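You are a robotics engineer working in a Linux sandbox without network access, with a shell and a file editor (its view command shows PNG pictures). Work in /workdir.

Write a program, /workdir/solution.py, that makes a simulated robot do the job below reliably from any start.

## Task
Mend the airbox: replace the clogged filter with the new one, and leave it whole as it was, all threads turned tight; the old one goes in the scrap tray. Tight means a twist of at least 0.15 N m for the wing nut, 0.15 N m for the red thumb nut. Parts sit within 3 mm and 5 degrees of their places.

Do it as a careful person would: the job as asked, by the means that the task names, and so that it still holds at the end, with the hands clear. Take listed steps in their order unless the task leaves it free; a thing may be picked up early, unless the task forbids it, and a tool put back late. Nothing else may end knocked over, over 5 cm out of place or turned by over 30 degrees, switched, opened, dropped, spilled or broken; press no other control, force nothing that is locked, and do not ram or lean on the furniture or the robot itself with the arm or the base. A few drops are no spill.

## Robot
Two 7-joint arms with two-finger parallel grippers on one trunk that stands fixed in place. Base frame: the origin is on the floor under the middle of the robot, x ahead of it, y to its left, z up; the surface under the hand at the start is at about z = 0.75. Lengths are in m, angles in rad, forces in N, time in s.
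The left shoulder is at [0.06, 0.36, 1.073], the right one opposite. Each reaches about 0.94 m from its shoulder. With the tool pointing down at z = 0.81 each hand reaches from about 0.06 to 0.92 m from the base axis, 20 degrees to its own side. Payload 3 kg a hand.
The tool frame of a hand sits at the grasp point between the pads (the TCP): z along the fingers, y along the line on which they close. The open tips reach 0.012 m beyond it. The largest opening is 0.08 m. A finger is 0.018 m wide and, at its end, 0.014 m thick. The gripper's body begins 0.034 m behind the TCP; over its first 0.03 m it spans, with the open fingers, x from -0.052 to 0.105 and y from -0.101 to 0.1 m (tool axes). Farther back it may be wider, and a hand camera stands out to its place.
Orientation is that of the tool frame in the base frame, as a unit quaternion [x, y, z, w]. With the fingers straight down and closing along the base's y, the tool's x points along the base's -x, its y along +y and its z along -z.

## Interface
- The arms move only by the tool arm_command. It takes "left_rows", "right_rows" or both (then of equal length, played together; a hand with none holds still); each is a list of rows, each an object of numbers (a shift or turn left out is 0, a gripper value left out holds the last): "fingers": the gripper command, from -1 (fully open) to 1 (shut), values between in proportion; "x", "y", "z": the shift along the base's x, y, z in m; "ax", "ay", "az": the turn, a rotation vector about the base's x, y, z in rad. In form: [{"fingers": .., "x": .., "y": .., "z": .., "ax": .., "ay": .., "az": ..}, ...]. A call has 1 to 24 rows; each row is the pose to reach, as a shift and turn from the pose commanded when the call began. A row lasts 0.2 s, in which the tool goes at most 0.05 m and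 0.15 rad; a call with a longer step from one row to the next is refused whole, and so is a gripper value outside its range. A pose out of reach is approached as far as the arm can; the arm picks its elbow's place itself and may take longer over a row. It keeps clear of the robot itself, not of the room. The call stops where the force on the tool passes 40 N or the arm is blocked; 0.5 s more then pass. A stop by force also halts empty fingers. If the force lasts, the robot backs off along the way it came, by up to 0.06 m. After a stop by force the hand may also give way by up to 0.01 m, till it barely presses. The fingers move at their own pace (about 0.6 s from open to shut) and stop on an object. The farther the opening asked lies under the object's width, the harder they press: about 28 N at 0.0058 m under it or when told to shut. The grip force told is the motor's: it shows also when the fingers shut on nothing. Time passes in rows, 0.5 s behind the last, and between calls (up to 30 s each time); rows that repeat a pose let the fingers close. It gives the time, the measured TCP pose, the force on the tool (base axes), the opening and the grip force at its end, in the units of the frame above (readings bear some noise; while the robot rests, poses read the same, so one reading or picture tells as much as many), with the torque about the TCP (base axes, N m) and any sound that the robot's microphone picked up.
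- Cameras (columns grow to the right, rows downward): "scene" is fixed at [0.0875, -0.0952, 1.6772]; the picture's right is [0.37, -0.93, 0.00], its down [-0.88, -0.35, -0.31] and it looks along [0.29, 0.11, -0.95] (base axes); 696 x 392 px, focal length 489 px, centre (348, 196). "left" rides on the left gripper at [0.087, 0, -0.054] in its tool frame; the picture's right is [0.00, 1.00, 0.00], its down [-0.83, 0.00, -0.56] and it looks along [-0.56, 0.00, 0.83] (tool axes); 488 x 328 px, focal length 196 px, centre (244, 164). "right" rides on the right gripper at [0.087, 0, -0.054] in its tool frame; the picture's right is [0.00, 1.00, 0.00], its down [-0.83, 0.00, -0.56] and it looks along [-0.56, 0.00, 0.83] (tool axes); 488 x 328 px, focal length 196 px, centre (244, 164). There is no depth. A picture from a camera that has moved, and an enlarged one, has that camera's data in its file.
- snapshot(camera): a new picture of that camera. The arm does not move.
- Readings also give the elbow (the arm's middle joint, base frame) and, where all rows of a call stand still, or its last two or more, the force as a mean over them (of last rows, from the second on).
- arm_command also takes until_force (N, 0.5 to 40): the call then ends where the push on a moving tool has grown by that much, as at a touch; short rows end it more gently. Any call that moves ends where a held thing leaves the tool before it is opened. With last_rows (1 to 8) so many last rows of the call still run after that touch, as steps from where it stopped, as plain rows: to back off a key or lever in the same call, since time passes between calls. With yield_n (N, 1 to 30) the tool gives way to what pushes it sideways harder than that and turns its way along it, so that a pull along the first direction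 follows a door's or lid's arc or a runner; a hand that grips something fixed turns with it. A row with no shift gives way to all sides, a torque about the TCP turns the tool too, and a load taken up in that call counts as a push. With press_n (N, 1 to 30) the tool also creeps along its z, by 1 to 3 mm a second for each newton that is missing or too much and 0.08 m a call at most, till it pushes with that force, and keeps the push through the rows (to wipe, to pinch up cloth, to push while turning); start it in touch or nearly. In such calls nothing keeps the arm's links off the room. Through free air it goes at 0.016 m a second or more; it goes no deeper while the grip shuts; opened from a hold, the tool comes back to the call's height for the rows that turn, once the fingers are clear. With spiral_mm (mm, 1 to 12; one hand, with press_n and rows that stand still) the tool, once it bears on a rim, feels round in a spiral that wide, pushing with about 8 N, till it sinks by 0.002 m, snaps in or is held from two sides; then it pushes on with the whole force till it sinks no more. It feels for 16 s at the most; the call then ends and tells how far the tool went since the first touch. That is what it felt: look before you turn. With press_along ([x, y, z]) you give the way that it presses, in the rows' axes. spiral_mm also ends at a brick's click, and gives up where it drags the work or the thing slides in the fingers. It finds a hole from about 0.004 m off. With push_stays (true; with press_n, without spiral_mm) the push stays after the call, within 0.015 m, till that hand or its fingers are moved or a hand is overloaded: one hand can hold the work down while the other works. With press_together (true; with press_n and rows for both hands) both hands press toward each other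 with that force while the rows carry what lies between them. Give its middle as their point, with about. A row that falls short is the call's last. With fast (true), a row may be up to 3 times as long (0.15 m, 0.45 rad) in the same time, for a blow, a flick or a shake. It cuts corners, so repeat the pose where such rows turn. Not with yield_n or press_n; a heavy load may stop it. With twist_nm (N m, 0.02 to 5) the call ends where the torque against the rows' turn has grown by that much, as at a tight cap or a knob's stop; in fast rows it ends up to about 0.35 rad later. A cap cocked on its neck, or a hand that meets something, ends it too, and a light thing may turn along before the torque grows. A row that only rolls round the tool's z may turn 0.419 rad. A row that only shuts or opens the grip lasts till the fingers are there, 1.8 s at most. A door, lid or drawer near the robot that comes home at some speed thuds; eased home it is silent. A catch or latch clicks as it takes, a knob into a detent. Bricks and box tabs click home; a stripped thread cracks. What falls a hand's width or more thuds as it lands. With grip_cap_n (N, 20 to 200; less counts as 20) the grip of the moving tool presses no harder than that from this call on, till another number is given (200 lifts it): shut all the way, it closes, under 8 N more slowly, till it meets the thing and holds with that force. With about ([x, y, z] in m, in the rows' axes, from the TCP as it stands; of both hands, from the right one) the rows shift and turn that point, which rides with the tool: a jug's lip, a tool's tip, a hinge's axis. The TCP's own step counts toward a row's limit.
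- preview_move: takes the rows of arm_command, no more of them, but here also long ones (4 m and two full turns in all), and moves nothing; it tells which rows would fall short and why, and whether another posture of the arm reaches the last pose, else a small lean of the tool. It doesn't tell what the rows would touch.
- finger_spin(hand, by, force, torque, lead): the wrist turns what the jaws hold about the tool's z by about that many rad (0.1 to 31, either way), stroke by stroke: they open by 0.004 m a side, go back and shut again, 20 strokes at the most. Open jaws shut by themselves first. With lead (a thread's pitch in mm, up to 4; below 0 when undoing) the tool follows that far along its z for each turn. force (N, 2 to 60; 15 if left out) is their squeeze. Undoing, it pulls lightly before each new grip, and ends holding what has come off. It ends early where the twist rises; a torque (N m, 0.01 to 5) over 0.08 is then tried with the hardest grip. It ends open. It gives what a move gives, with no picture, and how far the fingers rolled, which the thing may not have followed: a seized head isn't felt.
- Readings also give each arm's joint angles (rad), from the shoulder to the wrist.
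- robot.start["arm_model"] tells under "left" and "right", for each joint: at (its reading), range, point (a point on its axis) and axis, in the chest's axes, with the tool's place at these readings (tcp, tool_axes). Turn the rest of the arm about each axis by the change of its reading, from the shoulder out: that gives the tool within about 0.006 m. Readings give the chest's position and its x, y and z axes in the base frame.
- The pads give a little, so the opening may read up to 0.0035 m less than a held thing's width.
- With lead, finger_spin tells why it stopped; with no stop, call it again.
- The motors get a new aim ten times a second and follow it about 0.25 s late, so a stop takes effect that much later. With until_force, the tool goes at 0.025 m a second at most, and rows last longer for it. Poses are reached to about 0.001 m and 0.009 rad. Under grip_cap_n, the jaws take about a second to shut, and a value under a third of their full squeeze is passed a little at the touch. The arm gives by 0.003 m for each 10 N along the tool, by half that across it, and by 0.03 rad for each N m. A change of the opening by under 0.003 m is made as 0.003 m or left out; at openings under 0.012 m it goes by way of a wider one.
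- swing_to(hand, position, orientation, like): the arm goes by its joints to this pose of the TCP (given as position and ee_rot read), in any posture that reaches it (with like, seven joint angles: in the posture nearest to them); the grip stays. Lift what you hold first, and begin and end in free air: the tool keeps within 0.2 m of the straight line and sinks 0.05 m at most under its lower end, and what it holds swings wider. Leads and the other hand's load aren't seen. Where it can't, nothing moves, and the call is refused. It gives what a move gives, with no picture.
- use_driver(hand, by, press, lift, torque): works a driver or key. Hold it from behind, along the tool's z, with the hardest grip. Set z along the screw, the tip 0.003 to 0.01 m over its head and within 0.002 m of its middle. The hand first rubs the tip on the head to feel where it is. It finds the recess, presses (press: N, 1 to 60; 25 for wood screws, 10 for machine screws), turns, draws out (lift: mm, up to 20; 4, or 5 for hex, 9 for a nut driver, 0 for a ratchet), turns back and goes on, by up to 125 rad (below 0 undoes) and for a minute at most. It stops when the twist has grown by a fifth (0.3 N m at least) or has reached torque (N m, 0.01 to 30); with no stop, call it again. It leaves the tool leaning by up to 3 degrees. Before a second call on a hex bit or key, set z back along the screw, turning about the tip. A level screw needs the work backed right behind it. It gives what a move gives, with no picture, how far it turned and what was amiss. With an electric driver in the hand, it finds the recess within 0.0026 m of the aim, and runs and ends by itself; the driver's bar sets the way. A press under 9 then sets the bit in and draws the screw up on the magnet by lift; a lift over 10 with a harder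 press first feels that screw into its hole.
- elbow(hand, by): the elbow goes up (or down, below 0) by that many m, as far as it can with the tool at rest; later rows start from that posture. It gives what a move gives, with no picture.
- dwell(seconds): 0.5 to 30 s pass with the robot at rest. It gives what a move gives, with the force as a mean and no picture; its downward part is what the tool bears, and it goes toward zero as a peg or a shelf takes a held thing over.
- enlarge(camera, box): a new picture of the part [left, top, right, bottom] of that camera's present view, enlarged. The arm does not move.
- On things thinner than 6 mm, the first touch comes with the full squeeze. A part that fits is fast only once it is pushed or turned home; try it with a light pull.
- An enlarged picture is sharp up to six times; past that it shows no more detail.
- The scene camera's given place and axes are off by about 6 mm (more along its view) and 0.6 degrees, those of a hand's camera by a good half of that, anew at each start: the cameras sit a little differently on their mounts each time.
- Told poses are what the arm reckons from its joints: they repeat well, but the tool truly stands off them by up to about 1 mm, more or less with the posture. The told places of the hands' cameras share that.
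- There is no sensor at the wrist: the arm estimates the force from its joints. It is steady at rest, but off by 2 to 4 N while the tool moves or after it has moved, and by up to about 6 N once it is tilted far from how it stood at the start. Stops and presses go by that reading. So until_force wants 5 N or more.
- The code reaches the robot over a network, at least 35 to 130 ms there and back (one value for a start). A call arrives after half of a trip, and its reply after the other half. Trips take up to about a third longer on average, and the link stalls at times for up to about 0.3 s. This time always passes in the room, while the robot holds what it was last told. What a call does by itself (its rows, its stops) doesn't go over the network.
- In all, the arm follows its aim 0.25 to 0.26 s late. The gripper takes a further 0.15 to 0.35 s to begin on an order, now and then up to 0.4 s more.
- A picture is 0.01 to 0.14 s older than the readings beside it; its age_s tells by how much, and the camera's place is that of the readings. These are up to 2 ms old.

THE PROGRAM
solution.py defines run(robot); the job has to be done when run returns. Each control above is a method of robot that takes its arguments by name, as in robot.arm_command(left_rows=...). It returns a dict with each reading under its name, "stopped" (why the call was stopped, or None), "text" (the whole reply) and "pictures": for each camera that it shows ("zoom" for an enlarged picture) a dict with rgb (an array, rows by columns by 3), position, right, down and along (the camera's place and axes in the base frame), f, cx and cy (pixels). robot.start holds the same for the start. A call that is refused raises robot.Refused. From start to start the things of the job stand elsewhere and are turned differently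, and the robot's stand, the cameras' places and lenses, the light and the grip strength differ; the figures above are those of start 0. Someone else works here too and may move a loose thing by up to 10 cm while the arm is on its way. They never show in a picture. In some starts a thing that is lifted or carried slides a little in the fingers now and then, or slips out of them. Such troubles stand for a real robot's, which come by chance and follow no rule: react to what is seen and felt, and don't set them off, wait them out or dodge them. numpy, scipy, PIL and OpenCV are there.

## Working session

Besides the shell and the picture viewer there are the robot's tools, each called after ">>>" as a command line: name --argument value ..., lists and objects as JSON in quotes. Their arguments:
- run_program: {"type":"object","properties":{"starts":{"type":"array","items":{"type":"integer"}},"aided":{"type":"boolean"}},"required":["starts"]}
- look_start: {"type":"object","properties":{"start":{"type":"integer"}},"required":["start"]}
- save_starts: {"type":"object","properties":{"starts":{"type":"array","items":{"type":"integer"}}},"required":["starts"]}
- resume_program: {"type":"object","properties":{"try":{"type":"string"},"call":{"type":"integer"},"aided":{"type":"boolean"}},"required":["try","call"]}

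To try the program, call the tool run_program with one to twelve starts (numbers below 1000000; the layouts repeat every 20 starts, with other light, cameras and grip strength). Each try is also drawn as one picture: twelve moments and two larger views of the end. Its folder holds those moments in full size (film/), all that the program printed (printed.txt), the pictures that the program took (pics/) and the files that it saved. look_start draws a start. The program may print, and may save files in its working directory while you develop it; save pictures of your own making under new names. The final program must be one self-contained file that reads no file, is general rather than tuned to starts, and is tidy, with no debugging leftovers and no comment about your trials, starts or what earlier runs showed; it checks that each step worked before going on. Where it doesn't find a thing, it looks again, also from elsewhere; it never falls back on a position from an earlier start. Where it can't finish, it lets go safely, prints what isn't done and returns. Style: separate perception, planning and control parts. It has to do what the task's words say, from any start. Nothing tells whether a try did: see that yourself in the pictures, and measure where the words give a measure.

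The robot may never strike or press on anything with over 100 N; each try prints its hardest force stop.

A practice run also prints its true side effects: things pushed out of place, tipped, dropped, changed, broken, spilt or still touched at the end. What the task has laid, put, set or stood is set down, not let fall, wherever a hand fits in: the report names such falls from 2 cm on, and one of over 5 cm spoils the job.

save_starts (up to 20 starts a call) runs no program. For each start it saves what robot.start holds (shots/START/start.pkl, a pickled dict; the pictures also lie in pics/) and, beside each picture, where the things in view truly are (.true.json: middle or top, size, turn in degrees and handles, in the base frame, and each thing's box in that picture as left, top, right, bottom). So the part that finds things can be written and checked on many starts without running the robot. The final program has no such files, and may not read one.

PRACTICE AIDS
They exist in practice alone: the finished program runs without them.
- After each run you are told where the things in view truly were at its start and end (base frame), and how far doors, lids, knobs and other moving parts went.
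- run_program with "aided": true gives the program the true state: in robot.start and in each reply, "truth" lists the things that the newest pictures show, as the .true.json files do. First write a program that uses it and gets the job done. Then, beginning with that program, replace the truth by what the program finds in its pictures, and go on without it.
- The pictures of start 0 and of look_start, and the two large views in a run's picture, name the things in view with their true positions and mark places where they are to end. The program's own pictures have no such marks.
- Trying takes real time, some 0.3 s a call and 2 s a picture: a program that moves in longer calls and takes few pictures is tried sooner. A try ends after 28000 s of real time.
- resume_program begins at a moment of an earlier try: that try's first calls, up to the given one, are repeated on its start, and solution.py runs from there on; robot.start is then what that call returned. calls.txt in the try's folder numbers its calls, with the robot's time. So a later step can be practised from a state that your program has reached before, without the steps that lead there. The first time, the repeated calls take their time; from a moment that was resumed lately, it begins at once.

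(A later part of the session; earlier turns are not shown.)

```bash
cd /workdir && ls runs/068_start110 | head -20; grep -v '^ *call\|^#' runs/068_start110/printed.txt | tail -40 | cut -c1-220
```

```text
calls.txt
film
film.png
log.txt
pics
printed.txt
solution.py
states.pkl
views.pkl
The wing nut has slipped out of the fingers.
Looking for the wing nut.
Looking for the wing nut.
The wing nut has slipped out of the fingers.
Looking for the wing nut.
The wing nut has slipped out of the fingers.
Looking for the wing nut.
Looking for the wing nut.
Looking for the wing nut.
Stopped: the wing nut was not found.
Not done: recover the wing nut; fit the new filter; fit the end plate; fit the wing nut; fit the cover; fit the right thumb nut; fit the left thumb nut.
cpu 443
```

>>> run_program --starts '[170,172,173,174,175,176,177,178,179,180,181,182]'

```text
start 170: the program ran to its end; ended at 1136 s after 734 calls; force stops 0; side effects: none; picture: runs/069_start170/film.png
truly, at the start (base frame, m): air filter housing middle [0.374, -0.011, 0.795], turned -98.0 degrees; new filter middle [0.393, -0.203, 0.779], turned 155.0 degrees; housing cover middle [0.36, -0.009, 0.836], turned -98.0 degrees; red thumb nut middle [0.371, 0.071, 0.833], turned -98.0 degrees; red thumb nut middle [0.35, -0.088, 0.833], turned -98.0 degrees; scrap tray top [0.43, 0.308, 0.754], turned -99.0 degrees; airbox leaflet middle [0.616, -0.027, 0.883], turned -91.0 degrees; scrap tray middle [0.43, 0.308, 0.765], turned -99.0 degrees
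truly, at the end (base frame, m): air filter housing middle [0.374, -0.01, 0.795], turned -96.0 degrees; housing cover middle [0.36, -0.009, 0.836], turned -96.0 degrees; red thumb nut middle [0.369, 0.071, 0.833], turned 124.0 degrees; red thumb nut middle [0.351, -0.088, 0.833], turned -24.0 degrees; clogged filter middle [0.429, 0.307, 0.783], turned -90.0 degrees; scrap tray top [0.43, 0.308, 0.754], turned -99.0 degrees
The wing nut bears 0.28 N m.
The right thumb nut bears 0.24 N m.
The left thumb nut bears 0.22 N m.
The airbox is mended.

start 172: the program ran to its end; ended at 1130 s after 716 calls; force stops 0; side effects: none; picture: runs/069_start172/film.png
truly, at the start (base frame, m): air filter housing middle [0.5, -0.082, 0.795], turned -124.0 degrees; new filter middle [0.504, -0.382, 0.779], turned 117.0 degrees; housing cover middle [0.488, -0.074, 0.836], turned -124.0 degrees; red thumb nut middle [0.533, -0.008, 0.833], turned -124.0 degrees; red thumb nut middle [0.443, -0.14, 0.833], turned -124.0 degrees; scrap tray top [0.497, 0.166, 0.754], turned -121.0 degrees; scrap tray middle [0.497, 0.166, 0.765], turned -121.0 degrees; airbox leaflet middle [0.769, 0.023, 0.883], turned -90.0 degrees
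truly, at the end (base frame, m): air filter housing middle [0.497, -0.083, 0.795], turned -124.0 degrees; housing cover middle [0.485, -0.076, 0.836], turned -124.0 degrees; red thumb nut middle [0.529, -0.009, 0.833], turned -111.0 degrees; red thumb nut middle [0.441, -0.142, 0.833], turned 105.0 degrees; clogged filter middle [0.496, 0.167, 0.783], turned -90.0 degrees; scrap tray top [0.497, 0.166, 0.754], turned -121.0 degrees
The wing nut bears 0.29 N m.
The right thumb nut bears 0.33 N m.
The left thumb nut bears 0.30 N m.
The airbox is mended.

start 173: the program ran to its end; ended at 1151 s after 712 calls; force stops 0; side effects: none; picture: runs/069_start173/film.png
truly, at the start (base frame, m): air filter housing middle [0.515, -0.159, 0.795], turned -91.0 degrees; new filter middle [0.565, -0.422, 0.779], turned 129.0 degrees; housing cover middle [0.501, -0.159, 0.836], turned -91.0 degrees; red thumb nut middle [0.502, -0.079, 0.833], turned -91.0 degrees; red thumb nut middle [0.5, -0.239, 0.833], turned -91.0 degrees; airbox leaflet middle [0.797, -0.189, 0.883], turned -88.0 degrees; scrap tray middle [0.482, 0.077, 0.765], turned -84.0 degrees
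truly, at the end (base frame, m): air filter housing middle [0.52, -0.163, 0.795], turned -97.0 degrees; housing cover middle [0.506, -0.162, 0.836], turned -97.0 degrees; red thumb nut middle [0.516, -0.082, 0.833], turned -160.0 degrees; red thumb nut middle [0.497, -0.241, 0.833], turned 108.0 degrees; clogged filter middle [0.481, 0.076, 0.783], turned -90.0 degrees
The wing nut bears 0.27 N m.
The right thumb nut bears 0.22 N m.
The left thumb nut bears 0.25 N m.
The airbox is mended.

start 174: the program ran to its end; ended at 1121 s after 704 calls; force stops 0; side effects: none; picture: runs/069_start174/film.png
truly, at the start (base frame, m): air filter housing middle [0.45, -0.116, 0.795], turned -76.0 degrees; new filter middle [0.361, -0.352, 0.779], turned 61.0 degrees; housing cover middle [0.436, -0.12, 0.836], turned -76.0 degrees; red thumb nut middle [0.417, -0.042, 0.833], turned -76.0 degrees; red thumb nut middle [0.456, -0.197, 0.833], turned -76.0 degrees; scrap tray top [0.408, 0.143, 0.754], turned -101.0 degrees; scrap tray middle [0.408, 0.143, 0.765], turned -101.0 degrees; airbox leaflet middle [0.695, -0.077, 0.883], turned -87.0 degrees
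truly, at the end (base frame, m): air filter housing middle [0.446, -0.118, 0.795], turned -78.0 degrees; new filter middle [0.431, -0.121, 0.783], turned 88.0 degrees; housing cover middle [0.432, -0.121, 0.836], turned -77.0 degrees; red thumb nut middle [0.415, -0.043, 0.833], turned 172.0 degrees; red thumb nut middle [0.449, -0.199, 0.833], turned 131.0 degrees; clogged filter middle [0.408, 0.142, 0.783], turned -90.0 degrees; scrap tray top [0.408, 0.143, 0.754], turned -101.0 degrees
The wing nut bears 0.30 N m.
The right thumb nut bears 0.26 N m.
The left thumb nut bears 0.31 N m.
The airbox is mended.

start 175: the program ran to its end; ended at 1212 s after 758 calls; force stops 0; side effects: none; picture: runs/069_start175/film.png
truly, at the start (base frame, m): air filter housing middle [0.521, -0.105, 0.795], turned -102.0 degrees; new filter middle [0.588, -0.399, 0.779], turned -149.0 degrees; housing cover middle [0.507, -0.102, 0.836], turned -102.0 degrees; red thumb nut middle [0.523, -0.024, 0.833], turned -102.0 degrees; red thumb nut middle [0.491, -0.181, 0.833], turned -102.0 degrees; scrap tray top [0.517, 0.111, 0.754], turned -109.0 degrees; scrap tray middle [0.517, 0.111, 0.765], turned -109.0 degrees; airbox leaflet middle [0.819, -0.091, 0.883], turned -105.0 degrees
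truly, at the end (base frame, m): air filter housing middle [0.52, -0.108, 0.795], turned -99.0 degrees; housing cover middle [0.507, -0.105, 0.836], turned -99.0 degrees; red thumb nut middle [0.52, -0.026, 0.833], turned 142.0 degrees; red thumb nut middle [0.494, -0.184, 0.833], turned -66.0 degrees; clogged filter middle [0.517, 0.111, 0.783], turned -90.0 degrees; scrap tray top [0.517, 0.111, 0.754], turned -109.0 degrees
Looking for the end plate.
The wing nut bears 0.29 N m.
The right thumb nut bears 0.22 N m.
The left thumb nut bears 0.27 N m.
The airbox is mended.

start 176: the program ran to its end; ended at 1145 s after 706 calls; force stops 0; side effects: none; picture: runs/069_start176/film.png
truly, at the start (base frame, m): air filter housing middle [0.49, -0.044, 0.795], turned -93.0 degrees; new filter middle [0.447, -0.278, 0.779], turned 117.0 degrees; housing cover middle [0.476, -0.043, 0.836], turned -93.0 degrees; red thumb nut middle [0.481, 0.036, 0.833], turned -93.0 degrees; red thumb nut middle [0.471, -0.123, 0.833], turned -93.0 degrees; scrap tray top [0.487, 0.181, 0.754], turned -99.0 degrees; scrap tray middle [0.487, 0.181, 0.765], turned -99.0 degrees; airbox leaflet middle [0.712, -0.055, 0.883], turned -94.0 degrees
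truly, at the end (base frame, m): air filter housing middle [0.488, -0.043, 0.795], turned -94.0 degrees; housing cover middle [0.474, -0.043, 0.836], turned -93.0 degrees; red thumb nut middle [0.479, 0.037, 0.833], turned 114.0 degrees; red thumb nut middle [0.468, -0.122, 0.833], turned 117.0 degrees; clogged filter middle [0.486, 0.18, 0.783], turned -90.0 degrees; scrap tray top [0.487, 0.181, 0.754], turned -99.0 degrees
The wing nut bears 0.29 N m.
The right thumb nut bears 0.21 N m.
The left thumb nut bears 0.27 N m.
The airbox is mended.

start 177: the program ran to its end; ended at 1152 s after 727 calls; force stops 0; side effects: none; picture: runs/069_start177/film.png
truly, at the start (base frame, m): air filter housing middle [0.399, 0.022, 0.795], turned -94.0 degrees; new filter middle [0.427, -0.254, 0.779], turned -159.0 degrees; housing cover middle [0.385, 0.023, 0.836], turned -94.0 degrees; red thumb nut middle [0.391, 0.103, 0.833], turned -94.0 degrees; red thumb nut middle [0.379, -0.057, 0.833], turned -94.0 degrees; scrap tray top [0.311, 0.214, 0.754], turned -89.0 degrees; scrap tray middle [0.311, 0.214, 0.765], turned -89.0 degrees; airbox leaflet middle [0.661, 0.019, 0.883], turned -100.0 degrees
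truly, at the end (base frame, m): air filter housing middle [0.401, 0.023, 0.795], turned -94.0 degrees; housing cover middle [0.387, 0.024, 0.836], turned -95.0 degrees; red thumb nut middle [0.393, 0.104, 0.833], turned 109.0 degrees; red thumb nut middle [0.381, -0.055, 0.833], turned 113.0 degrees; clogged filter middle [0.312, 0.214, 0.783], turned -90.0 degrees; scrap tray top [0.311, 0.214, 0.754], turned -89.0 degrees
The wing nut bears 0.28 N m.
The right thumb nut bears 0.27 N m.
The left thumb nut bears 0.28 N m.
The airbox is mended.

start 178: the program ran to its end; ended at 1197 s after 742 calls; force stops 0; side effects: none; picture: runs/069_start178/film.png
truly, at the start (base frame, m): air filter housing middle [0.462, -0.004, 0.795], turned -93.0 degrees; new filter middle [0.447, -0.265, 0.779], turned 42.0 degrees; housing cover middle [0.448, -0.004, 0.836], turned -93.0 degrees; red thumb nut middle [0.452, 0.076, 0.833], turned -93.0 degrees; red thumb nut middle [0.443, -0.083, 0.833], turned -93.0 degrees; scrap tray top [0.503, 0.276, 0.754], turned -105.0 degrees; scrap tray middle [0.503, 0.276, 0.765], turned -105.0 degrees; airbox leaflet middle [0.717, -0.009, 0.883], turned -94.0 degrees
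truly, at the end (base frame, m): air filter housing middle [0.463, -0.005, 0.795], turned -89.0 degrees; housing cover middle [0.449, -0.006, 0.836], turned -89.0 degrees; red thumb nut middle [0.447, 0.075, 0.833], turned 175.0 degrees; red thumb nut middle [0.45, -0.085, 0.833], turned 121.0 degrees; clogged filter middle [0.504, 0.276, 0.783], turned -90.0 degrees; scrap tray top [0.503, 0.276, 0.754], turned -105.0 degrees
The end plate has slipped out of the fingers.
Looking for the end plate.
The wing nut bears 0.29 N m.
The right thumb nut bears 0.26 N m.
The left thumb nut bears 0.28 N m.
The airbox is mended.

start 179: the program ran to its end; ended at 1126 s after 716 calls; force stops 0; side effects: none; picture: runs/069_start179/film.png
truly, at the start (base frame, m): air filter housing middle [0.473, -0.176, 0.795], turned -88.0 degrees; new filter middle [0.404, -0.419, 0.779], turned -12.0 degrees; housing cover middle [0.459, -0.176, 0.836], turned -88.0 degrees; red thumb nut middle [0.456, -0.096, 0.833], turned -88.0 degrees; red thumb nut middle [0.462, -0.256, 0.833], turned -88.0 degrees; scrap tray top [0.506, 0.044, 0.754], turned -64.0 degrees; scrap tray middle [0.506, 0.044, 0.765], turned -64.0 degrees; airbox leaflet middle [0.776, -0.109, 0.883], turned -104.0 degrees
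truly, at the end (base frame, m): air filter housing middle [0.471, -0.176, 0.795], turned -90.0 degrees; housing cover middle [0.457, -0.176, 0.836], turned -90.0 degrees; red thumb nut middle [0.457, -0.096, 0.833], turned 82.0 degrees; red thumb nut middle [0.456, -0.256, 0.833], turned 103.0 degrees; clogged filter middle [0.505, 0.042, 0.783], turned -90.0 degrees; scrap tray top [0.506, 0.044, 0.754], turned -64.0 degrees
The wing nut bears 0.28 N m.
The right thumb nut bears 0.38 N m.
The left thumb nut bears 0.34 N m.
The airbox is mended.

start 180: the program ran to its end; ended at 1271 s after 765 calls; force stops 0; side effects: none; picture: runs/069_start180/film.png
truly, at the start (base frame, m): air filter housing middle [0.377, -0.069, 0.795], turned -103.0 degrees; new filter middle [0.349, -0.277, 0.779], turned -87.0 degrees; housing cover middle [0.364, -0.065, 0.836], turned -103.0 degrees; red thumb nut middle [0.382, 0.012, 0.833], turned -103.0 degrees; red thumb nut middle [0.345, -0.143, 0.833], turned -103.0 degrees; scrap tray top [0.348, 0.138, 0.754], turned -95.0 degrees; airbox leaflet middle [0.647, -0.074, 0.883], turned -96.0 degrees; scrap tray middle [0.348, 0.138, 0.765], turned -95.0 degrees
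truly, at the end (base frame, m): air filter housing middle [0.38, -0.072, 0.795], turned -105.0 degrees; housing cover middle [0.366, -0.068, 0.836], turned -106.0 degrees; red thumb nut middle [0.388, 0.009, 0.833], turned 102.0 degrees; red thumb nut middle [0.345, -0.145, 0.833], turned 100.0 degrees; clogged filter middle [0.348, 0.137, 0.783], turned -90.0 degrees; scrap tray top [0.348, 0.138, 0.754], turned -95.0 degrees
The wing nut bears 0.29 N m.
Looking for the cover.
The right thumb nut bears 0.27 N m.
The left thumb nut bears 0.31 N m.
The airbox is mended.

start 181: the program ran to its end; ended at 32 s after 30 calls; force stops 0; side effects: none; picture: runs/069_start181/film.png
truly, at the start (base frame, m): air filter housing middle [0.394, -0.065, 0.795], turned -104.0 degrees; new filter middle [0.385, -0.295, 0.779], turned -45.0 degrees; housing cover middle [0.38, -0.062, 0.836], turned -104.0 degrees; red thumb nut middle [0.4, 0.016, 0.833], turned -104.0 degrees; red thumb nut middle [0.361, -0.139, 0.833], turned -104.0 degrees; scrap tray top [0.413, 0.193, 0.754], turned -81.0 degrees; airbox leaflet middle [0.656, 0.055, 0.883], turned -86.0 degrees; scrap tray middle [0.413, 0.193, 0.765], turned -81.0 degrees
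truly, at the end (base frame, m): air filter housing middle [0.394, -0.065, 0.795], turned -104.0 degrees; new filter middle [0.385, -0.295, 0.779], turned -45.0 degrees; housing cover middle [0.38, -0.062, 0.836], turned -104.0 degrees; red thumb nut middle [0.4, 0.016, 0.833], turned -104.0 degrees; red thumb nut middle [0.361, -0.139, 0.833], turned -104.0 degrees; scrap tray top [0.413, 0.193, 0.754], turned -81.0 degrees; airbox leaflet middle [0.656, 0.055, 0.883], turned -86.0 degrees
Stopped: the airbox and the things round it were not all found.
Not done: find the parts; take off the right thumb nut; take off the left thumb nut; take off the cover; take off the wing nut; take off the end plate; put the clogged filter in the tray; fit the new filter; fit the end plate; fit the wing nut; fit the cover; fit the right thumb nut; fit the left thumb nut.

start 182: the program ran to its end; ended at 720 s after 423 calls; force stops 0; side effects: none; picture: runs/069_start182/film.png
truly, at the start (base frame, m): air filter housing middle [0.469, -0.102, 0.795], turned -83.0 degrees; new filter middle [0.507, -0.424, 0.779], turned -100.0 degrees; housing cover middle [0.455, -0.103, 0.836], turned -83.0 degrees; red thumb nut middle [0.446, -0.024, 0.833], turned -83.0 degrees; red thumb nut middle [0.464, -0.183, 0.833], turned -83.0 degrees; scrap tray top [0.423, 0.146, 0.754], turned -64.0 degrees; scrap tray middle [0.423, 0.146, 0.765], turned -64.0 degrees; airbox leaflet middle [0.746, -0.084, 0.883], turned -83.0 degrees
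truly, at the end (base frame, m): 
The end plate has slipped out of the fingers.
Looking for the end plate.
Stopped: the end plate lies where the hand cannot get at it.
Not done: fit the end plate; fit the wing nut; fit the cover; fit the right thumb nut; fit the left thumb nut.
```

View /workdir/runs/069_start181/film.png

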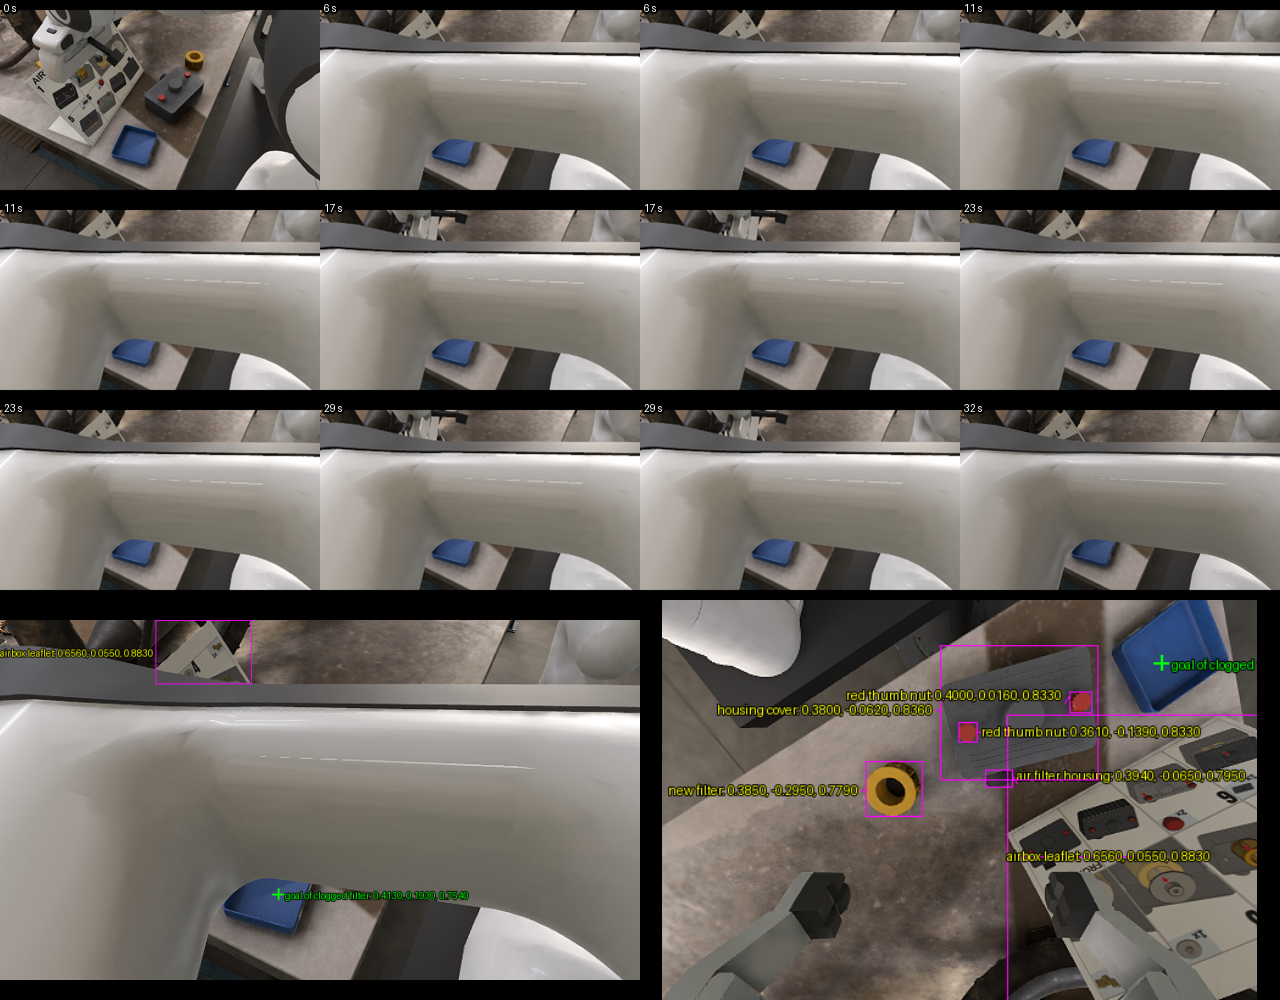

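View /workdir/runs/069_start182/film.png

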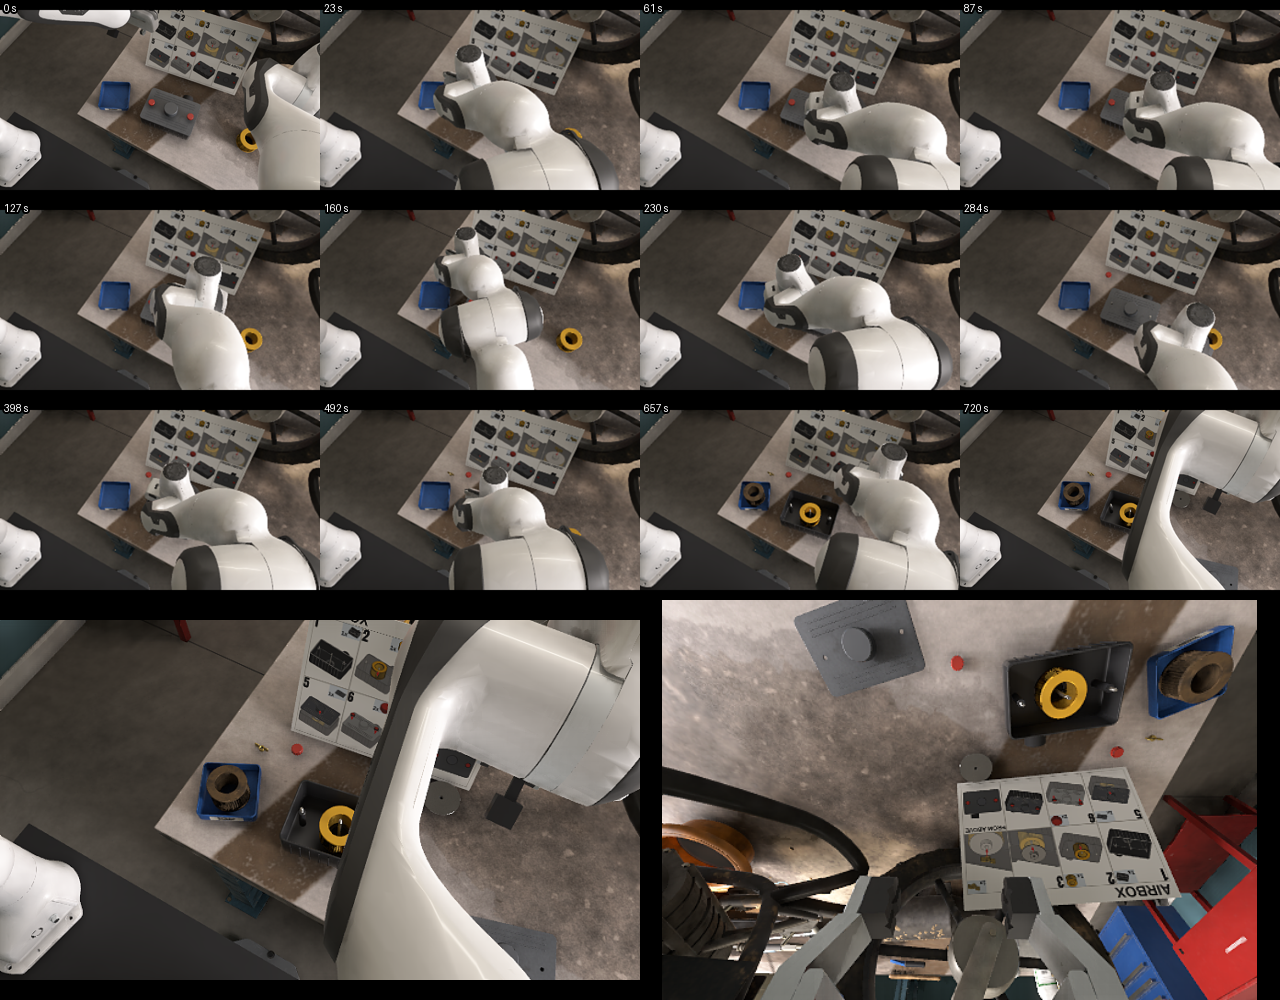

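```bash
cd /workdir && ls runs/069_start181 runs/069_start181/pics | head -60; cat runs/069_start181/calls.txt | cut -c1-200
```

```text
runs/069_start181:
calls.txt
film
film.png
pics
printed.txt
solution.py

runs/069_start181/pics:
000_left.json
000_left.png
000_right.json
000_right.png
000_scene.json
000_scene.png
006_right.json
006_right.png
008_right.json
008_right.png
012_right.json
012_right.png
014_right.json
014_right.png
016_right.json
016_right.png
019_right.json
019_right.png
021_right.json
021_right.png
025_right.json
025_right.png
027_right.json
027_right.png
029_right.json
029_right.png
032_right.json
032_right.png
034_right.json
034_right.png
1 0.9 s arm_command
2 4.1 s arm_command
3 4.8 s arm_command
4 6.2 s arm_command
5 6.3 s snapshot
6 8.2 s arm_command
7 8.3 s snapshot
8 9.4 s arm_command
9 11.5 s arm_command
10 11.5 s snapshot
11 13.5 s arm_command
12 13.6 s snapshot
13 15.1 s arm_command
14 15.2 s snapshot
15 17.3 s arm_command
16 17.4 s snapshot
17 19.7 s arm_command
18 19.8 s snapshot
19 21.6 s arm_command
20 22.7 s arm_command
21 22.8 s snapshot
22 24.7 s arm_command
23 24.8 s snapshot
24 26.4 s arm_command
25 26.4 s snapshot
26 28.6 s arm_command
27 28.6 s snapshot
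28 31.0 s arm_command
29 31.0 s snapshot
30 31.8 s arm_command
```

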